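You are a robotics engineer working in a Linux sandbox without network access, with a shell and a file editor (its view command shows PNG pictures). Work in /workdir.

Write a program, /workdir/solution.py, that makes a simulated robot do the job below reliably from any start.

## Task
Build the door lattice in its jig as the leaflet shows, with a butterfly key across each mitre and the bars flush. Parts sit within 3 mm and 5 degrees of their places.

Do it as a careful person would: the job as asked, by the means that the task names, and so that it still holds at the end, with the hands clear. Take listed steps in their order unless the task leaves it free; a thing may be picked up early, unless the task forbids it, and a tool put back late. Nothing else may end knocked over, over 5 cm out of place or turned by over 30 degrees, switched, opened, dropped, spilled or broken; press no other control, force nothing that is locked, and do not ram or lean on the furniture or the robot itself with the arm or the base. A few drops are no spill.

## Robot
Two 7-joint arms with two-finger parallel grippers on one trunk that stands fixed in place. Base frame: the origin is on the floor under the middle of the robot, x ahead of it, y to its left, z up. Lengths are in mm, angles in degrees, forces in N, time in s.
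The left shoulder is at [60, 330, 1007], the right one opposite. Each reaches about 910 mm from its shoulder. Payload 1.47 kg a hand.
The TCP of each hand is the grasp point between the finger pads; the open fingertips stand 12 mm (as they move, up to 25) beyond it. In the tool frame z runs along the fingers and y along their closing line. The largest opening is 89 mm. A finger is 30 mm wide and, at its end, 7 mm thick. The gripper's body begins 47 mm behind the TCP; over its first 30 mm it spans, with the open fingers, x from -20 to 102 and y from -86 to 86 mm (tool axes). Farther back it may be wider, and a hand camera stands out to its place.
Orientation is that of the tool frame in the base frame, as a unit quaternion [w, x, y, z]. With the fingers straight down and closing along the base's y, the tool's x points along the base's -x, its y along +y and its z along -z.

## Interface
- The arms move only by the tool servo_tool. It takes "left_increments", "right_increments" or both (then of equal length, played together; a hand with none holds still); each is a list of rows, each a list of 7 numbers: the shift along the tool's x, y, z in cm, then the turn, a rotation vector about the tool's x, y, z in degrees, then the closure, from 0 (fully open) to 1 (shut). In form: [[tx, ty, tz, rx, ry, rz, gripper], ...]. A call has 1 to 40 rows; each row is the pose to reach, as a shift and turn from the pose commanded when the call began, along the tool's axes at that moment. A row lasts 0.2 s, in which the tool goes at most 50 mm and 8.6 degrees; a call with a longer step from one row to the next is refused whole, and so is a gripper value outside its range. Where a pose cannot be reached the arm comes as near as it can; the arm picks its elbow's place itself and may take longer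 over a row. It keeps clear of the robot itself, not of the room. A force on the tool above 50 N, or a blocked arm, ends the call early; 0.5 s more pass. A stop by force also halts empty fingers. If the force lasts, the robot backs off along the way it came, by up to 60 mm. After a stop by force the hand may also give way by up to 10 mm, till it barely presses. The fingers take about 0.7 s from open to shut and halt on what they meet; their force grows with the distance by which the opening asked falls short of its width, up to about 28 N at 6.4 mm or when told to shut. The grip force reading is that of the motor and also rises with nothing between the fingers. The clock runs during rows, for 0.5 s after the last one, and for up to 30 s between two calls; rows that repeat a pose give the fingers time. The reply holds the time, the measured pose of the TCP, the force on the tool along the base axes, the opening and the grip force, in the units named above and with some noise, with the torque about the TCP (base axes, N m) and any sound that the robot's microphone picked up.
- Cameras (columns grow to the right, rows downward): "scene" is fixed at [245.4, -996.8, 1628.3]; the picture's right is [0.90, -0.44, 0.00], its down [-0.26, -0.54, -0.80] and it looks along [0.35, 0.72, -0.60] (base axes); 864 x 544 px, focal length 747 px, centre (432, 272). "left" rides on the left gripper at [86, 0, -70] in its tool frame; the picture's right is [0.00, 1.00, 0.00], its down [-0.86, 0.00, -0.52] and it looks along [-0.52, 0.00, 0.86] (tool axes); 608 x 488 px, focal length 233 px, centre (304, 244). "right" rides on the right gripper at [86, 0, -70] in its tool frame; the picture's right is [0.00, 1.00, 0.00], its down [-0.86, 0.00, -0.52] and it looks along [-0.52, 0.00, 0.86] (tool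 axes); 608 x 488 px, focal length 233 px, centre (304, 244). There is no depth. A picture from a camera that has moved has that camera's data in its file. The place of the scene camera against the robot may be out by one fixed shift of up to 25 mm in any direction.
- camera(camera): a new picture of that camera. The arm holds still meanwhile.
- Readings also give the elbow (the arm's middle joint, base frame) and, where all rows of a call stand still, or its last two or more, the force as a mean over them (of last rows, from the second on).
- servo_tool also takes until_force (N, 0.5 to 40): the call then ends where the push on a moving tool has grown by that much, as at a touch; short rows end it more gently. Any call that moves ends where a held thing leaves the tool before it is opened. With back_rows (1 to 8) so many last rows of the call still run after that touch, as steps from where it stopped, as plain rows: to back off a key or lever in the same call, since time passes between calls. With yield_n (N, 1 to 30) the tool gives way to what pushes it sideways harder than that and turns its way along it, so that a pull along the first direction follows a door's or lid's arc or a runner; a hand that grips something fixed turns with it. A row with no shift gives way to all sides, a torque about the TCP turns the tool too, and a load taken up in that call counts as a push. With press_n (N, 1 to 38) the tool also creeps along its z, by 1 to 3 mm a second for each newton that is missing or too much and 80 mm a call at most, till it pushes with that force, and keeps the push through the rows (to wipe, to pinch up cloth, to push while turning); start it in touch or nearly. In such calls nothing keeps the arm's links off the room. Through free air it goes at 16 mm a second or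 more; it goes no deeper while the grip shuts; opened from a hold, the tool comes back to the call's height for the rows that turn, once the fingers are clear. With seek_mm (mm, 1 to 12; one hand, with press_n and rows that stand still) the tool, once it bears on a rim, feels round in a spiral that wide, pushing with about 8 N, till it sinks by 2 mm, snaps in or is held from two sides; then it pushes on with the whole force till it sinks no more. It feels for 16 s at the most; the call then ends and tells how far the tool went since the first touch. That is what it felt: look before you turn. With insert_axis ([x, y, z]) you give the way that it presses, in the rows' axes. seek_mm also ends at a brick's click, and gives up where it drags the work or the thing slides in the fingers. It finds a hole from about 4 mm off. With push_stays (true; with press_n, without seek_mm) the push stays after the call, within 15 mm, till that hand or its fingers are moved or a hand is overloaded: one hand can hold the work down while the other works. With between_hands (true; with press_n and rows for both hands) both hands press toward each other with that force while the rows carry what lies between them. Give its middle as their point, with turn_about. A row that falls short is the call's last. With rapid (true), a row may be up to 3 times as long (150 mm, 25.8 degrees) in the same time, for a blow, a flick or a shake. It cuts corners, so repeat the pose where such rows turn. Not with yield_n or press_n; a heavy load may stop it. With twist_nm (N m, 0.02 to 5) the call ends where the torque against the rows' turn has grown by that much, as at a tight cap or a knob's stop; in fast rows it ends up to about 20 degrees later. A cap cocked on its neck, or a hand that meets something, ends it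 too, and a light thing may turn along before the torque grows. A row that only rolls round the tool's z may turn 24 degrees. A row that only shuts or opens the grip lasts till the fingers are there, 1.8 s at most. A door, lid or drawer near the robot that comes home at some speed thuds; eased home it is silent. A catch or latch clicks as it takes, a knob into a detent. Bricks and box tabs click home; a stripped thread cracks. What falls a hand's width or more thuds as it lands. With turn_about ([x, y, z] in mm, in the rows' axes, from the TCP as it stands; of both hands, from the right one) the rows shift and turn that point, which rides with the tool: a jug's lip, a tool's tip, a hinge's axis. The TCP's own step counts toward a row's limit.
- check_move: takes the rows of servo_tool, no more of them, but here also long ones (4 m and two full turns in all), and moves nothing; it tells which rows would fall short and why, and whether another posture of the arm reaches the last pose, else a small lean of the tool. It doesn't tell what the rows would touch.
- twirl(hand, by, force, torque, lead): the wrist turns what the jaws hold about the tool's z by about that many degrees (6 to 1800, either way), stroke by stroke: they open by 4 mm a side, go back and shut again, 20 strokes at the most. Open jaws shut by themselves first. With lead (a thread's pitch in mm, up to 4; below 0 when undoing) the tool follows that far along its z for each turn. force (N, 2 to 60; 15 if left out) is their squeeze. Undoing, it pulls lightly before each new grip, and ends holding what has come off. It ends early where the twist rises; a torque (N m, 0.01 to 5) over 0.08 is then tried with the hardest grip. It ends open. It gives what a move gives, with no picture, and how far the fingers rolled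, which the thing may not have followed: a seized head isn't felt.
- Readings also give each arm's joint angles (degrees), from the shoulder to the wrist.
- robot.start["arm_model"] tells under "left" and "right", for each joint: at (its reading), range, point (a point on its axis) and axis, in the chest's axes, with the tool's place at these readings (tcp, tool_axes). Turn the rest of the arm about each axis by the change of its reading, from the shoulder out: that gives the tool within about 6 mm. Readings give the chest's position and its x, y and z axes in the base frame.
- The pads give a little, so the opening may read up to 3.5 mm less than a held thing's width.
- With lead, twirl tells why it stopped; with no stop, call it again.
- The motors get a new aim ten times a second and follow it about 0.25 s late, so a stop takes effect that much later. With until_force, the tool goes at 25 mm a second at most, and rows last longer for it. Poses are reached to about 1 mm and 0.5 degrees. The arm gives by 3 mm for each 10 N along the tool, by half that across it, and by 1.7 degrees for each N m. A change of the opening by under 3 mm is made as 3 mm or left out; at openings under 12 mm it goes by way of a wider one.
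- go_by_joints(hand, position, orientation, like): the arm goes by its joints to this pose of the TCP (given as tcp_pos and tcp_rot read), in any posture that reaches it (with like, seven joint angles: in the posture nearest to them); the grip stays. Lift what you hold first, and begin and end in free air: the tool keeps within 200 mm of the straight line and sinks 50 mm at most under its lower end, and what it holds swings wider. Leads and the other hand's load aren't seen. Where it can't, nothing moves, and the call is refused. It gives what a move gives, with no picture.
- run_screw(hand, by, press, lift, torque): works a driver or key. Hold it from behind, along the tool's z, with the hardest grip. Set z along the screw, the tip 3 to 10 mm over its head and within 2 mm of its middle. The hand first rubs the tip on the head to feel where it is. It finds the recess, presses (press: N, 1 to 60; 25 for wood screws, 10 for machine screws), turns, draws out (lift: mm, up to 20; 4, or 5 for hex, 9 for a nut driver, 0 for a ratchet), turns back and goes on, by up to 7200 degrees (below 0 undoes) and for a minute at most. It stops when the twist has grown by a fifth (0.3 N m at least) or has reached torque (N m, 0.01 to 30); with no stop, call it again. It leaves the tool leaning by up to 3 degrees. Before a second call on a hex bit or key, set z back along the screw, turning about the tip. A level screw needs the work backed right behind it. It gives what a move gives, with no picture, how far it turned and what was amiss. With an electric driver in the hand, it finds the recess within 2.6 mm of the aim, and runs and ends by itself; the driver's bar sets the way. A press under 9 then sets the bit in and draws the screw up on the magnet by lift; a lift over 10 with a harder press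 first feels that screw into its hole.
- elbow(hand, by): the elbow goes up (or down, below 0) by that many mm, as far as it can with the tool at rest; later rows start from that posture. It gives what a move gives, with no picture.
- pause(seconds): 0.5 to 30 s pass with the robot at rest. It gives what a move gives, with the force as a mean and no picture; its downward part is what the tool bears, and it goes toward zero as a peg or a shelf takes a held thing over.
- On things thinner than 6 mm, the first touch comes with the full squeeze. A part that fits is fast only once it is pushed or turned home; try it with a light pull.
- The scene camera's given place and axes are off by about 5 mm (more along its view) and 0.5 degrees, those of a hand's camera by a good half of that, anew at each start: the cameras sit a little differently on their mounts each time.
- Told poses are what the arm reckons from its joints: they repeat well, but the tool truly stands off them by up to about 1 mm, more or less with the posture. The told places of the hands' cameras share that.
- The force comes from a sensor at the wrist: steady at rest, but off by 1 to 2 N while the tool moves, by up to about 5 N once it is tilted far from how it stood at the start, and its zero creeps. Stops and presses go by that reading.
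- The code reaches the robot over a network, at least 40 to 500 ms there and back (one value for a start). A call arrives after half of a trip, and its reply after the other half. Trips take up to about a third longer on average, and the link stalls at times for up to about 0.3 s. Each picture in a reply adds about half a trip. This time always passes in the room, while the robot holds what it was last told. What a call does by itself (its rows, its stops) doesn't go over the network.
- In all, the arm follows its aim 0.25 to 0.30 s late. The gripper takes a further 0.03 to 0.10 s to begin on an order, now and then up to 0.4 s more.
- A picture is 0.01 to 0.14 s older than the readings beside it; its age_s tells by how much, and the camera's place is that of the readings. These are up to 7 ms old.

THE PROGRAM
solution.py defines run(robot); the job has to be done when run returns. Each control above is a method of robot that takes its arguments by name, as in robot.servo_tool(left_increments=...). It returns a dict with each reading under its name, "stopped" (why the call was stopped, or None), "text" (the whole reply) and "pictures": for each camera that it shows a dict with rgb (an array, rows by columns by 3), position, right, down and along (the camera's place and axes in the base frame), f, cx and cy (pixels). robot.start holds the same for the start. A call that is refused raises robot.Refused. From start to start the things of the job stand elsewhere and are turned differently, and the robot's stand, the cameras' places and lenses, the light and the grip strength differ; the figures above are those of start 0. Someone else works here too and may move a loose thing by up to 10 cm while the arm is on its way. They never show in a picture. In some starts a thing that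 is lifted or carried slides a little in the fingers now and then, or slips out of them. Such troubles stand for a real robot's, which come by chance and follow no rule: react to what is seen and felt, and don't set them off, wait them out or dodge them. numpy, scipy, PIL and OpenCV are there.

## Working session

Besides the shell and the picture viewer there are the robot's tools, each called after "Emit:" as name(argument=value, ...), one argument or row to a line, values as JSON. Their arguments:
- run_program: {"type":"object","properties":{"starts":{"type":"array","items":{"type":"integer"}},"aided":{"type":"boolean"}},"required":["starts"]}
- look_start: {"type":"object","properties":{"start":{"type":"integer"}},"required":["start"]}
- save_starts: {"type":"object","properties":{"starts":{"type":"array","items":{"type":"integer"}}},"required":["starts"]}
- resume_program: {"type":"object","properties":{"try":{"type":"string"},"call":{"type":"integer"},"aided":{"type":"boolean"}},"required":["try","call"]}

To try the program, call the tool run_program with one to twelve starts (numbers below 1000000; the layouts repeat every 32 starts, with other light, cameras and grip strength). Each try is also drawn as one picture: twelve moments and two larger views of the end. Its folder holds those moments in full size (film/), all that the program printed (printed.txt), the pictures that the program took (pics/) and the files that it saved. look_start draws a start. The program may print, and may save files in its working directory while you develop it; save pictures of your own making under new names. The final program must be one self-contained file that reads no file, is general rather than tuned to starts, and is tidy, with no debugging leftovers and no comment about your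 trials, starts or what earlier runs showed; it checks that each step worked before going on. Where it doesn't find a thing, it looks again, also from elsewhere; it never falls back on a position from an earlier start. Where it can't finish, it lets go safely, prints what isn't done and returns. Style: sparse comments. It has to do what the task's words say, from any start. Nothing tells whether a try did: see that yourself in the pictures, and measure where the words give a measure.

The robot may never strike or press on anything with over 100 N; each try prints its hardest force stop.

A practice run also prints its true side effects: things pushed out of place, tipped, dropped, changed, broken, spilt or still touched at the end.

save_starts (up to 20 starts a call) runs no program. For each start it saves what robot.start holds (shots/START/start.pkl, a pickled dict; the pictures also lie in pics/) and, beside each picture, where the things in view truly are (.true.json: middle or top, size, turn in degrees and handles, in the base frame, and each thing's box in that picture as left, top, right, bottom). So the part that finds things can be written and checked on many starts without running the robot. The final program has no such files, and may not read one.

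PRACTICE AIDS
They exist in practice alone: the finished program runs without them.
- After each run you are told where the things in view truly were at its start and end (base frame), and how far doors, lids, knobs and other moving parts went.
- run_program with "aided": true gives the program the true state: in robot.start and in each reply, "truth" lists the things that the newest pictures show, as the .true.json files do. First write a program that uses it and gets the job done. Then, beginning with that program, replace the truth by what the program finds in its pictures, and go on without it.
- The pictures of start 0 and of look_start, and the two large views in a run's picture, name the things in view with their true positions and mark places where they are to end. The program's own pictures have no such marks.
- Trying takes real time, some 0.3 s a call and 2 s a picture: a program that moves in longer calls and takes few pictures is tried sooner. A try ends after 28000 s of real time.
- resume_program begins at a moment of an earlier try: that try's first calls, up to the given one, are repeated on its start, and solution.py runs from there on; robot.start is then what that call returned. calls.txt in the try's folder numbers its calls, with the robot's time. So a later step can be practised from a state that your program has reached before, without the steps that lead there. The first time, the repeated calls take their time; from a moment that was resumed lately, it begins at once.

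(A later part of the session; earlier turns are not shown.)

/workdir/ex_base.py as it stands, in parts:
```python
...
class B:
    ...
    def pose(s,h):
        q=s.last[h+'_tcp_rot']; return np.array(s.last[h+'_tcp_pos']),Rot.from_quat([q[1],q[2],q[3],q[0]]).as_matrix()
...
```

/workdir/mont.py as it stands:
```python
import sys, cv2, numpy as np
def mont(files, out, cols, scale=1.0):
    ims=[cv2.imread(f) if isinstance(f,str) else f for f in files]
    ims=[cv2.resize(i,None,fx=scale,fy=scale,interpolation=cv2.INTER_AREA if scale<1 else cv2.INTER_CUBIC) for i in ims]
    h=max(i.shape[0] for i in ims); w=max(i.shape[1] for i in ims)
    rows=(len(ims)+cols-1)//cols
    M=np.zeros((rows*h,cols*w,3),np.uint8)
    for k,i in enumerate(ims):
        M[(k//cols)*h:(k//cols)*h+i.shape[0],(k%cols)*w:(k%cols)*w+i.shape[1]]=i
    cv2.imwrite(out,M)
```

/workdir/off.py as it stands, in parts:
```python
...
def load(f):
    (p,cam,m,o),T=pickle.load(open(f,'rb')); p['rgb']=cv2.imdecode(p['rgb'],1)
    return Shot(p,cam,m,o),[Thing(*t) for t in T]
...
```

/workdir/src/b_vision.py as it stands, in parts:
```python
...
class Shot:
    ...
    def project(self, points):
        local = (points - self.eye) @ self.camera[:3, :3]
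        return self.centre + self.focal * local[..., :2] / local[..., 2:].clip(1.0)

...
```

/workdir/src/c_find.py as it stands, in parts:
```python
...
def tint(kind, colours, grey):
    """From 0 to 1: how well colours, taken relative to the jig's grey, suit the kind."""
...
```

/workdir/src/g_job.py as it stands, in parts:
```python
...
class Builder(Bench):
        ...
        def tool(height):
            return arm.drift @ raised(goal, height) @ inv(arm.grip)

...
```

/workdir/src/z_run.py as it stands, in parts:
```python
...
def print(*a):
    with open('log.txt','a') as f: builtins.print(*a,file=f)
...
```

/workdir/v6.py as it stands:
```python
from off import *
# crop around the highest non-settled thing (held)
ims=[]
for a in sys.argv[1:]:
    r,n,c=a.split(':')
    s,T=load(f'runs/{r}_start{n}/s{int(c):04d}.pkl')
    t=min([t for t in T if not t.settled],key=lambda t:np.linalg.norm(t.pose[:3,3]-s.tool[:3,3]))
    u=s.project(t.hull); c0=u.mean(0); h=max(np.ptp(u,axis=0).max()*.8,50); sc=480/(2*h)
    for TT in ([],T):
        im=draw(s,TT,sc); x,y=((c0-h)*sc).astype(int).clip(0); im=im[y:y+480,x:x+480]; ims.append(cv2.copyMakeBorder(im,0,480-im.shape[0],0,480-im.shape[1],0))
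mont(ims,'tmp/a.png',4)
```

```bash
cd /workdir && python v6.py 022:4:247 022:4:253 022:8:241 022:8:245 022:2:196 022:0:280 && python st.py 022 | head -30
```

```text
runs/022_start0 
85 nr: <L20,32> h0.65@102 W0.98 0.2=0.2 (0.5,0.3) | 111 rr: <L30,32> -0.2=-0.2 (0.7,0.0) | 137 fr: <L26,43.3> 0.1=0.1 o2.8 o0.0 o2.5 o1.7 (0.4,0.3) | 165 lr: <L20,32> !173:out of the fingers! <L30,32> 0.5=0.5 (0.9,0.0) | 208 flk: <L40,15.6> W1.0 -1.9=-1.9 (0.6,-0.3) | 234 frk: <R40,15.6> 0.6=0.6 (0.3,0.3) | 266 nlk: <R20,15.6> h0.6@280 W0.92 3.5=3.1 h0.75@288 3.5=3.2 (1.3,4.8) 5.5 PRESS (1.2,2.3) 8.4 PRESS (1.1,2.4) <L20,27.7> 2.4=2.2 m0.77@344 (0.5,0.6) | 344 nrk: <R30,27.7> !355:out of the fingers! <R40,27.7> 2.6=2.1 (0.5,-0.2) | 392 lb1: <L25,42.9> -0.3=-0.3 o2.0 (0.8,-0.0) | 420 lb2: <L40,8> -0.1=-0.1 (1.0,-0.0) | 447 lb3: <R30,8> h0.71@459 W0.93 9.2=9.3 h0.75@471 9.8 0.7=0.7 (0.5,0.2) | 480 lb4: <R20,8> 7.4 5.4=5.8 h0.74@504 8.9 5.7=5.9 h0.76@512 7.8 5.3=5.8 h0.71@520 W0.94 7.1 4.9 0.4=0.4 (0.9,0.3) | 531 ub1: <R40,8> 7.4 -0.2=-0.2 (0.6,-0.3) | 561 ub2: <R40,8> 18.4 14.5 5.9=1.5 (0.5,0.2) | 590 ub3: <R30,8> 0.1=0.1 (0.5,0.3) | 610 ub4: <R20,8> 0.1=0.1 (0.9,0.2) DONE 645 912.1
runs/022_start1 
82 nr: <L20,32> 4.1 1.8 -0.0=-0.0 (0.3,0.5) | 111 rr: <L30,32> -0.2=-0.2 (0.1,0.1) | 135 fr: <L18,43.3> 0.2=0.2 o1.3 (0.3,0.3) | 158 lr: <L20,32> -0.2=-0.2 (0.6,-0.1) | 180 flk: <L30,27.7> h0.74@194 0.6=0.6 (0.4,0.8) | 201 frk: <R20,15.6> h0.68@216 W1.0 6.1 4.7 3.7=2.4 (0.8,0.9) | 234 nlk: <R20,27.7> 0.6=0.6 (0.7,0.2) | 257 nrk: <R20,27.7> 6.7 0.1=0.1 (0.8,0.7) | 283 lb1: <L40,8> 16.1 -0.5=-0.5 (1.0,-0.3) | 311 lb2: <R30,8> 16.6 0.1=0.1 (0.8,-0.3) | 340 lb3: <R20,8> h0.75@355 17.5 0.3=0.3 (0.5,-0.2) | 364 lb4: <R20,8> h0.73@377 W0.91 -0.9=-0.9 (0.9,0.2) | 386 ub1: <R20,8> 8.2 -0.1=-0.1 (0.5,-0.5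) | 410 ub2: <R20,8> -0.8=-0.8 (0.6,-0.2) | 431 ub3: <R20,8> 8.2 0.5=0.5 (0.5,0.1) | 455 ub4: <R20,8> -0.3=-0.3 (0.6,0.3) DONE 491 723.8
runs/022_start2 
84 nr: <L20,32> W1.0 0.1=0.1 (0.6,0.2) | 110 rr: <L14,43.3> 0.3=0.3 o1.6 (0.4,0.2) | 135 fr: <L20,32> h0.54@148 W0.91 -2.0=-2.0 (0.8,1.1) | 157 lr: <L20,32> 3.4 2.0 0.5=0.5 (0.9,-0.2) | 182 flk: <L20,27.7> 3.5=3.5 9.9 3.4=3.4 8.4 2.9=2.9 (0.8,0.1) | 221 frk: <L20,27.7> 6.1 0.5=0.5 (0.5,0.1) | 245 nlk: <L20,27.7> 6.5 0.1=0.1 (0.3,-0.8) | 270 nrk: <R20,27.7> 0.6=0.6 (0.2,-0.1) | 294 lb1: <L20,8> 15.4 -0.7=-0.7 (0.9,-0.1) | 326 lb2: <L20,8> -0.2=-0.2 (1.2,0.1) | 349 lb3: <R20,8> 0.3=0.3 (0.7,0.3) | 373 lb4: <R20,8> 16.8 0.0=0.0 (0.3,0.5) | 396 ub1: <R30,8> 15.5 6.6 -0.9=-0.9 (0.6,0.8) | 426 ub2: <R20,8> -0.5=-0.5 (0.3,0.1) | 448 ub3: <R20,8> 7.5 -0.7=-0.7 (0.1,0.3) | 472 ub4: <R20,8> 0.1=0.1 (0.6,-0.0) DONE 510 808.9
runs/022_start4 FAILED
88 nr: <L20,32> 0.1=0.1 (0.7,0.3) | 114 rr: <L30,32> 0.3=0.3 (0.6,0.2) | 138 fr: <L26,43.3> 0.0=0.0 o1.9 (0.5,0.1) | 160 lr: <L20,32> 0.2=0.2 (0.5,-0.0) | 181 flk: <L40,15.6> -0.1=-0.1 (0.8,-0.0) | 204 frk: <R40,15.6> h0.78@223 0.1=0.1 (0.8,0.4) | 232 nlk: <L40,27.7> W1.0 -1.6=-1.6 m0.3@262 !262:where it was put! <R20,15.6> 23.4 19.7=19.8 h0.59@334 W1.0 16.4=16.6 16.8=16.4 16.6=16.4 h0.64@352 W1.0 17.4=16.9 !356:key didn't go in! !374:it can be taken! !390:it can be taken! !405:it can be taken! !420:it can be taken!
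runs/022_start6 
88 nr: <L20,32> -0.1=-0.1 (0.5,0.2) | 112 rr: <L40,32> -0.3=-0.3 (0.5,-0.1) | 139 fr: <L20,32> <R26,43.3> -0.2=-0.2 o2.0 (0.3,0.3) | 178 lr: <L20,32> 0.3=0.3 (0.3,0.2) | 206 flk: <L40,15.6> -0.2=-0.2 (0.6,-0.4) | 228 frk: <R30,15.6> -0.3=-0.3 (0.2,0.1) | 255 nlk: <R20,27.7> 0.4=0.4 (0.4,0.2) | 276 nrk: <R20,27.7> -0.6=-0.6 (0.6,-0.0) | 298 lb1: <R25,42.9> 0.3=0.3 o0.0 o2.4 (0.6,-0.5) | 322 lb2: <R30,8> -0.9=-0.9 (1.2,-0.1) | 344 lb3: <R20,8> -0.6=-0.6 (1.0,0.0) | 366 lb4: <R20,8> -0.3=-0.3 (0.7,0.2) | 387 ub1: <R20,8> -0.9=-0.9 (0.1,0.1) | 408 ub2: <R20,8> -0.7=-0.7 (0.1,0.1) | 429 ub3: <R20,8> -1.2=-1.2 (0.6,-0.1) | 449 ub4: <R20,8> -1.3=-1.3 (0.6,0.2) DONE 484 645.1
runs/022_start8 
84 nr: <L20,32> W0.98 3.8 0.3=0.3 (1.0,0.2) | 110 rr: <L14,43.3> h0.73@127 -0.1=-0.1 o1.9 (0.5,0.1) | 134 fr: <L18,43.3> 0.4=0.4 o1.2 (0.4,0.1) | 156 lr: <L20,32> 0.6=0.6 (0.6,-0.2) | 176 flk: <L30,27.7> 6.3 0.1=0.1 (0.9,0.5) | 200 frk: <L40,27.7> h0.77@220 0.4=0.4 (0.5,0.1) | 229 nlk: <L20,27.7> h0.44@241 W1.0 h0.6@245 W1.0 0.8=0.8 m0.36@254 !254:where it was put! <R20,27.7> 8.8 6.7=6.5 h0.5@325 10.1 4.8=5.8 h0.47@333 W0.67 8.4 7.4=7.5 h0.64@341 W0.91 9.5 8.4=7.7 h0.63@349 W1.0 8.7 7.7=7.8 !355:key didn't go in! <L20,27.7> 4.8 -0.9=-0.9 (0.6,0.2) | 407 nrk: <L-30,27.7> h0.79@431 5.8 -0.6=-0.6 m0.61@440 (2.2,-1.0) | 440 lb1: <R40,8> -0.0=-0.0 (0.8,0.1) | 471 lb2: <R30,8> h0.74@485 W0.91 -1.2=-1.2 (1.1,-0.3) | 494 lb3: <R20,8> 0.0=0.0 (1.1,0.0) | 516 lb4: <R20,8> -0.1=-0.1 (1.0,-0.1) | 537 ub1: <R20,8> -0.2=-0.2 (0.3,0.3) | 559 ub2: <R20,8> 7.1 0.2=0.2 (0.6,0.5) | 582 ub3: <R20,8> 18.5 8.9 1.1=1.1 (0.8,0.5) | 608 ub4: <R20,8> s0.62@612 h0.2@618 W0.98 10.3=10.2 -2.5=-2.5 (0.2,0.5) DONE 651 1052.5
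runs/022_start10 
87 nr: <L20,32> 0.0=0.0 (0.7,0.1) | 113 rr: <L20,32> 0.1=0.1 (0.7,0.2) | 136 fr: <L14,43.3> h0.78@149 0.3=0.3 o2.8 o2.3 (0.5,0.4) | 160 lr: <L14,43.3> -0.6=-0.6 o2.1 (0.3,-0.0) | 184 flk: <L20,27.7> 0.8=0.8 (0.8,1.0) | 206 frk: <L30,27.7> 6.2 0.4=0.4 (0.7,0.6) | 232 nlk: <R20,15.6> -0.4=-0.4 (0.4,0.6) | 257 nrk: <R20,27.7> h0.77@267 h0.75@271 6.3 0.9=0.9 (0.8,-0.0) | 280 lb1: <L30,8> 15.9 -0.8=-0.8 (0.8,-0.6) | 311 lb2: <R30,8> h0.79@327 h0.79@329 -0.8=-0.8 (1.0,0.1) | 336 lb3: <R20,8> -0.5=-0.5 (0.8,0.2) | 358 lb4: <L20,8> -0.2=-0.2 (1.2,-0.0) | 385 ub1: <R30,8> 7.8 0.1=0.1 m0.64@413 (0.4,0.7) | 413 ub2: <R20,8> -0.2=-0.2 (0.4,0.1) | 435 ub3: <R20,8> -0.1=-0.1 (0.6,0.3) | 455 ub4: <R20,8> -0.1=-0.1 (0.9,0.4) DONE 490 673.3
runs/022_start14 
85 nr: <L20,32> 0.2=0.2 (0.7,0.2) | 109 rr: <L40,32> 3.3 0.3=0.3 (0.8,0.0) | 139 fr: <R14,43.3> -0.2=-0.2 o2.4 (0.3,1.1) | 166 lr: <L20,32> -0.1=-0.1 (1.0,-0.2) | 191 flk: <R30,27.7> -0.8=-0.8 (0.7,0.2) | 217 frk: <R20,27.7> 6.5 -0.5=-0.5 (1.0,1.6) | 241 nlk: <R20,27.7> 0.5=0.5 (0.2,-0.2) | 263 nrk: <R20,27.7> -0.7=-0.7 (0.4,-0.6) | 285 lb1: <R30,8> 17.1 0.1=0.1 (1.2,0.1) | 310 lb2: <R20,8> -0.5=-0.5 (0.9,0.0) | 332 lb3: <R20,8> -0.3=-0.3 (1.4,0.1) | 353 lb4: <R20,8> 0.3=0.3 (0.9,0.2) | 374 ub1: <R20,8> -0.4=-0.4 (0.5,-0.1) | 395 ub2: <R20,8> -0.8=-0.8 (0.7,0.2) | 417 ub3: <R20,8> -0.2=-0.2 (0.6,0.1) | 437 ub4: <R20,8> -0.5=-0.5 (0.5,0.4) DONE 472 681.5
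runs/022_start16 
85 nr: <L20,32> -0.8=-0.8 (0.5,0.4) | 110 rr: <L26,43.3> 0.5=0.5 o2.8 o2.3 (0.8,0.1) | 140 fr: <L26,31.3> -0.0=-0.0 o0.0 o2.3 (0.5,0.3) | 168 lr: <L20,32> -0.2=-0.2 (0.5,-0.1) | 188 flk: <L40,15.6> -0.3=-0.3 (0.8,-0.5) | 214 frk: <R40,15.6> -0.3=-0.3 (0.9,-0.2) | 238 nlk: <R20,15.6> h0.67@249 W1.0 5.1 -0.5=-0.5 (0.2,-0.2) | 263 nrk: <R20,27.7> !272:shut on the key! <R10,27.7> h0.62@298 W1.0 -1.0=-1.0 (0.2,-0.1) | 307 lb1: <R45,42.9> -0.6=-0.6 o2.0 (1.1,-0.1) | 335 lb2: <R40,8> -0.6=-0.6 (0.8,-0.2) | 361 lb3: <R30,8> 0.1=0.1 (0.6,-0.3) | 384 lb4: <R20,8> W1.0 -1.2=-1.2 (1.0,0.1) | 406 ub1: <R30,8> 6.7 -1.2=-1.2 (0.8,0.3) | 430 ub2: <R30,8> -0.8=-0.8 (1.2,0.0) | 451 ub3: <R20,8> -1.0=-1.0 (1.4,0.2) | 472 ub4: <R20,8> -0.3=-0.3 (1.2,0.3) F:near rail 0.88 [1.61 1.29] DONE 507 699.9
runs/022_start18 
85 nr: <L20,32> 0.2=0.2 (0.7,0.6) | 110 rr: <L30,32> 0.0=0.0 (0.7,-0.2) | 135 fr: <L26,43.3> -0.3=-0.3 o2.1 (0.1,0.3) | 157 lr: <L20,32> -0.7=-0.7 (0.5,-0.1) | 177 flk: <L40,15.6> h0.79@190 -0.0=-0.0 (0.5,-0.3) | 199 frk: <R40,15.6> 0.4=0.4 (0.6,-0.3) | 226 nlk: <L30,27.7> 0.3=0.3 (0.7,-0.1) | 253 nrk: <R20,27.7> h0.74@268 0.4=0.4 (0.5,0.5) | 277 lb1: <R45,42.9> 0.1=0.1 o2.1 (1.0,-0.1) | 304 lb2: <L40,8> -0.6=-0.6 (0.7,-0.0) | 332 lb3: <R30,8> -0.2=-0.2 (1.2,-0.1) | 359 lb4: <R20,8> -0.4=-0.4 (1.0,0.1) | 382 ub1: <R30,8> -0.1=-0.1 (0.7,1.1) | 404 ub2: <R30,8> 0.5=0.5 (0.6,0.1) | 426 ub3: <R20,8> -0.6=-0.6 (0.7,0.3) | 446 ub4: <R20,8> 0.0=0.0 (0.7,0.5) DONE 481 676.5
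runs/022_start22 
83 nr: <L20,32> -0.1=-0.1 (0.7,0.7) | 109 rr: <L20,32> 0.2=0.2 (0.8,0.8) | 129 fr: <L14,43.3> h0.77@142 h0.74@144 5.3 1.6=1.3 o1.7 (0.3,0.3) | 155 lr: <L20,32> <L20,32> -1.1=-1.1 (0.7,-0.3) | 198 flk: <L20,27.7> 1.3=1.3 (0.9,2.9) 7.5 PRESS (2.1,4.7) 5.2 PRESS (0.6,1.7) | 241 frk: <L30,27.7> 6.0 -0.5=-0.5 (0.5,0.1) | 265 nlk: <L20,27.7> -0.2=-0.2 (0.7,-0.1) | 286 nrk: <R20,27.7> h0.75@298 0.3=0.3 (0.8,-0.4) | 310 lb1: <L20,8> 16.0 -0.6=-0.6 (1.1,-0.3) | 337 lb2: <R40,8> -1.2=-1.2 (0.9,-0.3) | 369 lb3: <R20,8> -0.5=-0.5 (1.3,-0.1) | 392 lb4: <R20,8> h0.7@406 W0.93 -0.7=-0.7 (1.3,-0.0) | 413 ub1: <R30,8> 6.8 -1.0=-1.0 (0.6,0.5) | 439 ub2: <R20,8> -1.1=-1.1 (0.9,0.3) | 461 ub3: <R20,8> -0.1=-0.1 (1.9,0.2) | 481 ub4: <R20,8> -0.1=-0.1 (1.1,-0.3) F:near rail 0.95 [1.64 0.95] F:near left key 0.89 [1.74 0.65] DONE 516 819.0
runs/022_start24 
86 nr: <L20,32> 0.1=0.1 (0.6,0.3) | 110 rr: <L14,43.3> o2.3 <L40,32> 0.1=0.1 (0.2,0.0) | 153 fr: <L26,31.3> 6.3 -0.4=-0.4 o0.0 o2.3 (0.3,0.1) | 181 lr: <L30,32> -0.3=-0.3 (0.7,-0.3) | 204 flk: <L40,15.6> h0.7@215 0.1=0.1 (0.4,-0.0) | 227 frk: <R40,15.6> 5.5 -0.4=-0.4 (0.3,-0.7) | 259 nlk: <R20,27.7> h0.75@274 -0.6=-0.6 (0.6,-0.3) | 281 nrk: <R40,27.7> W1.0 1.3=1.3 (0.5,1.0) | 313 lb1: <R35,42.9> 0.3=0.3 o2.0 (0.5,-0.4) | 340 lb2: <R40,8> -1.1=-1.1 (0.7,-0.2) | 367 lb3: <R20,8> -0.3=-0.3 (0.9,0.1) | 390 lb4: <R20,8> -0.6=-0.6 (1.2,-0.1) | 411 ub1: <R30,8> -0.8=-0.8 (0.5,0.5) | 433 ub2: <R20,8> -0.4=-0.4 (0.5,0.2) | 454 ub3: <R20,8> -1.2=-1.2 (0.5,0.1) | 474 ub4: <R20,8> -1.1=-1.1 (0.6,0.3) DONE 509 698.6
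```

View /workdir/tmp/a.png

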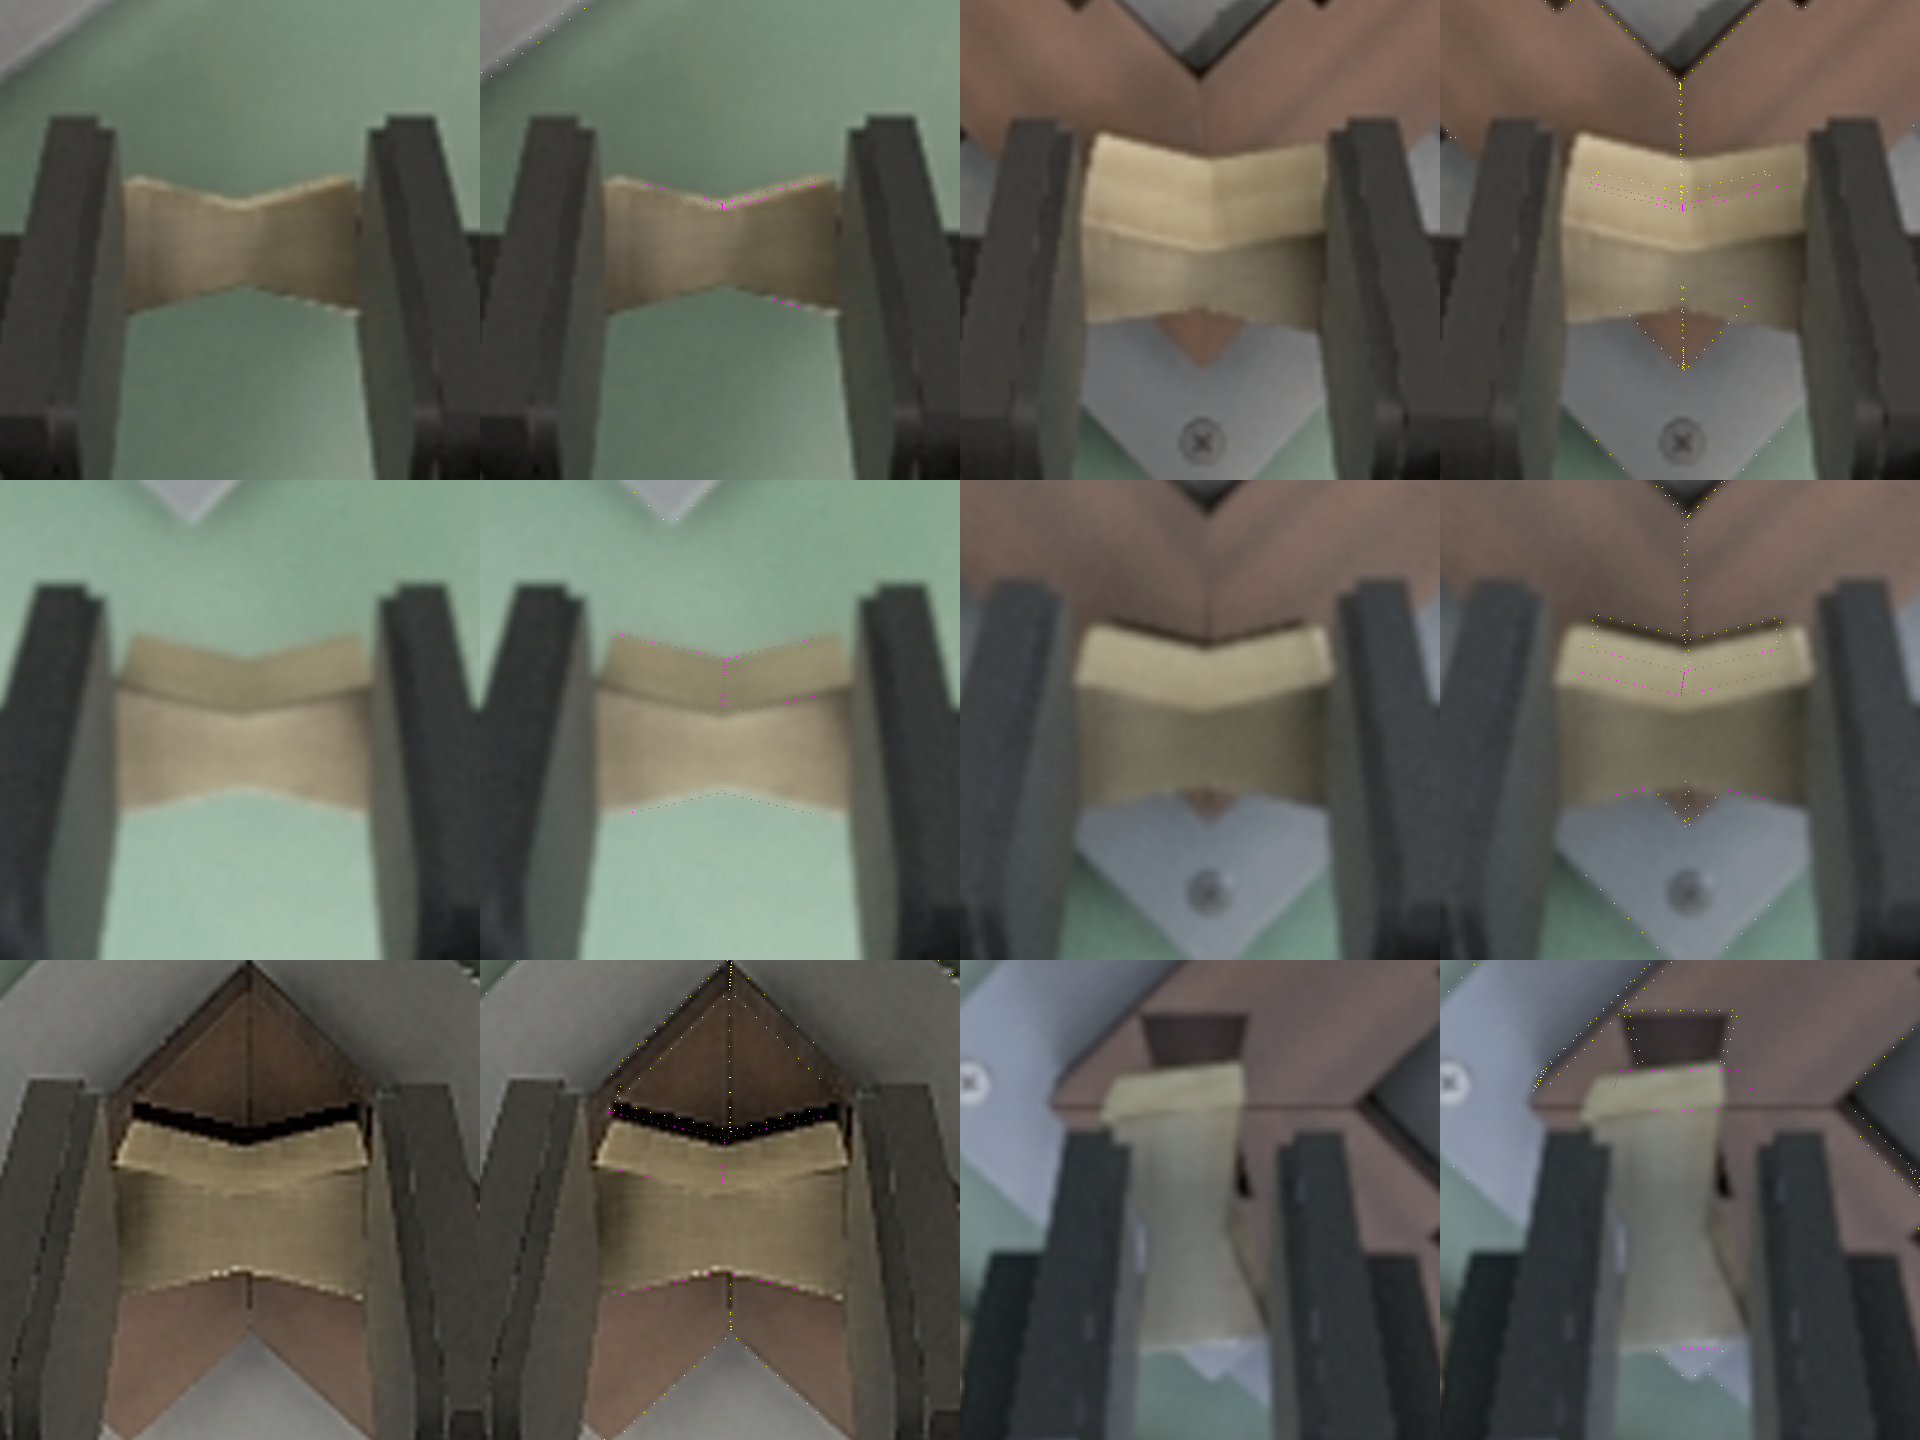

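```bash
cd /workdir && cat > ls_held.py <<'E'
import glob,re,sys
def held_files(runs,kind):
    out=[]
    for r in runs:
        for d in sorted(glob.glob(f'runs/{r}_*')):
            cur=''
            for l in open(d+'/log.txt'):
                w=l.split()
                if len(w)>2 and w[1]=='#####': cur=l
                if len(w)>2 and w[1]=='held' and kind in cur: out.append(f'{r}:{d.split("start")[1]}:{w[0]}')
    return out
E
cat > v9.py <<'E'
from off import *
from ls_held import *
L=sys.argv[1:] or held_files(['022'],'key')[::7]
print(len(L))
ims=[]
for a in L:
    r,n,c=a.split(':')
    s,T=load(f'runs/{r}_start{n}/s{int(c):04d}.pkl')
    t=min([t for t in T if not t.settled],key=lambda t:np.linalg.norm(t.pose[:3,3]-s.tool[:3,3]))
    x,y=s.project(t.hull).mean(0).astype(int); im=s.image[y-50:y+50,x-50:x+50]
    red, green, blue = np.moveaxis(np.log(im.clip(1) / s.grey), -1, 0)
    ramp=lambda v,a,b:np.clip((v-a)/(b-a),0,1)
    t2=ramp(red-blue,.08,.22)*ramp(red-green,-.12,0)*ramp(green,-1.1,-.7)*ramp(2*green-red-blue,0.0,.08)
    m=np.dstack([tint('key',im,s.grey),t2,t2])*255*(0.5+.5*s.free[y-50:y+50,x-50:x+50,None])
    ims+=[cv2.resize(q.astype(np.uint8),None,fx=2.3,fy=2.3) for q in (im[...,::-1],m)]
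mont(ims,'tmp/a.png',8)
E
python v9.py
```

```text
24
```

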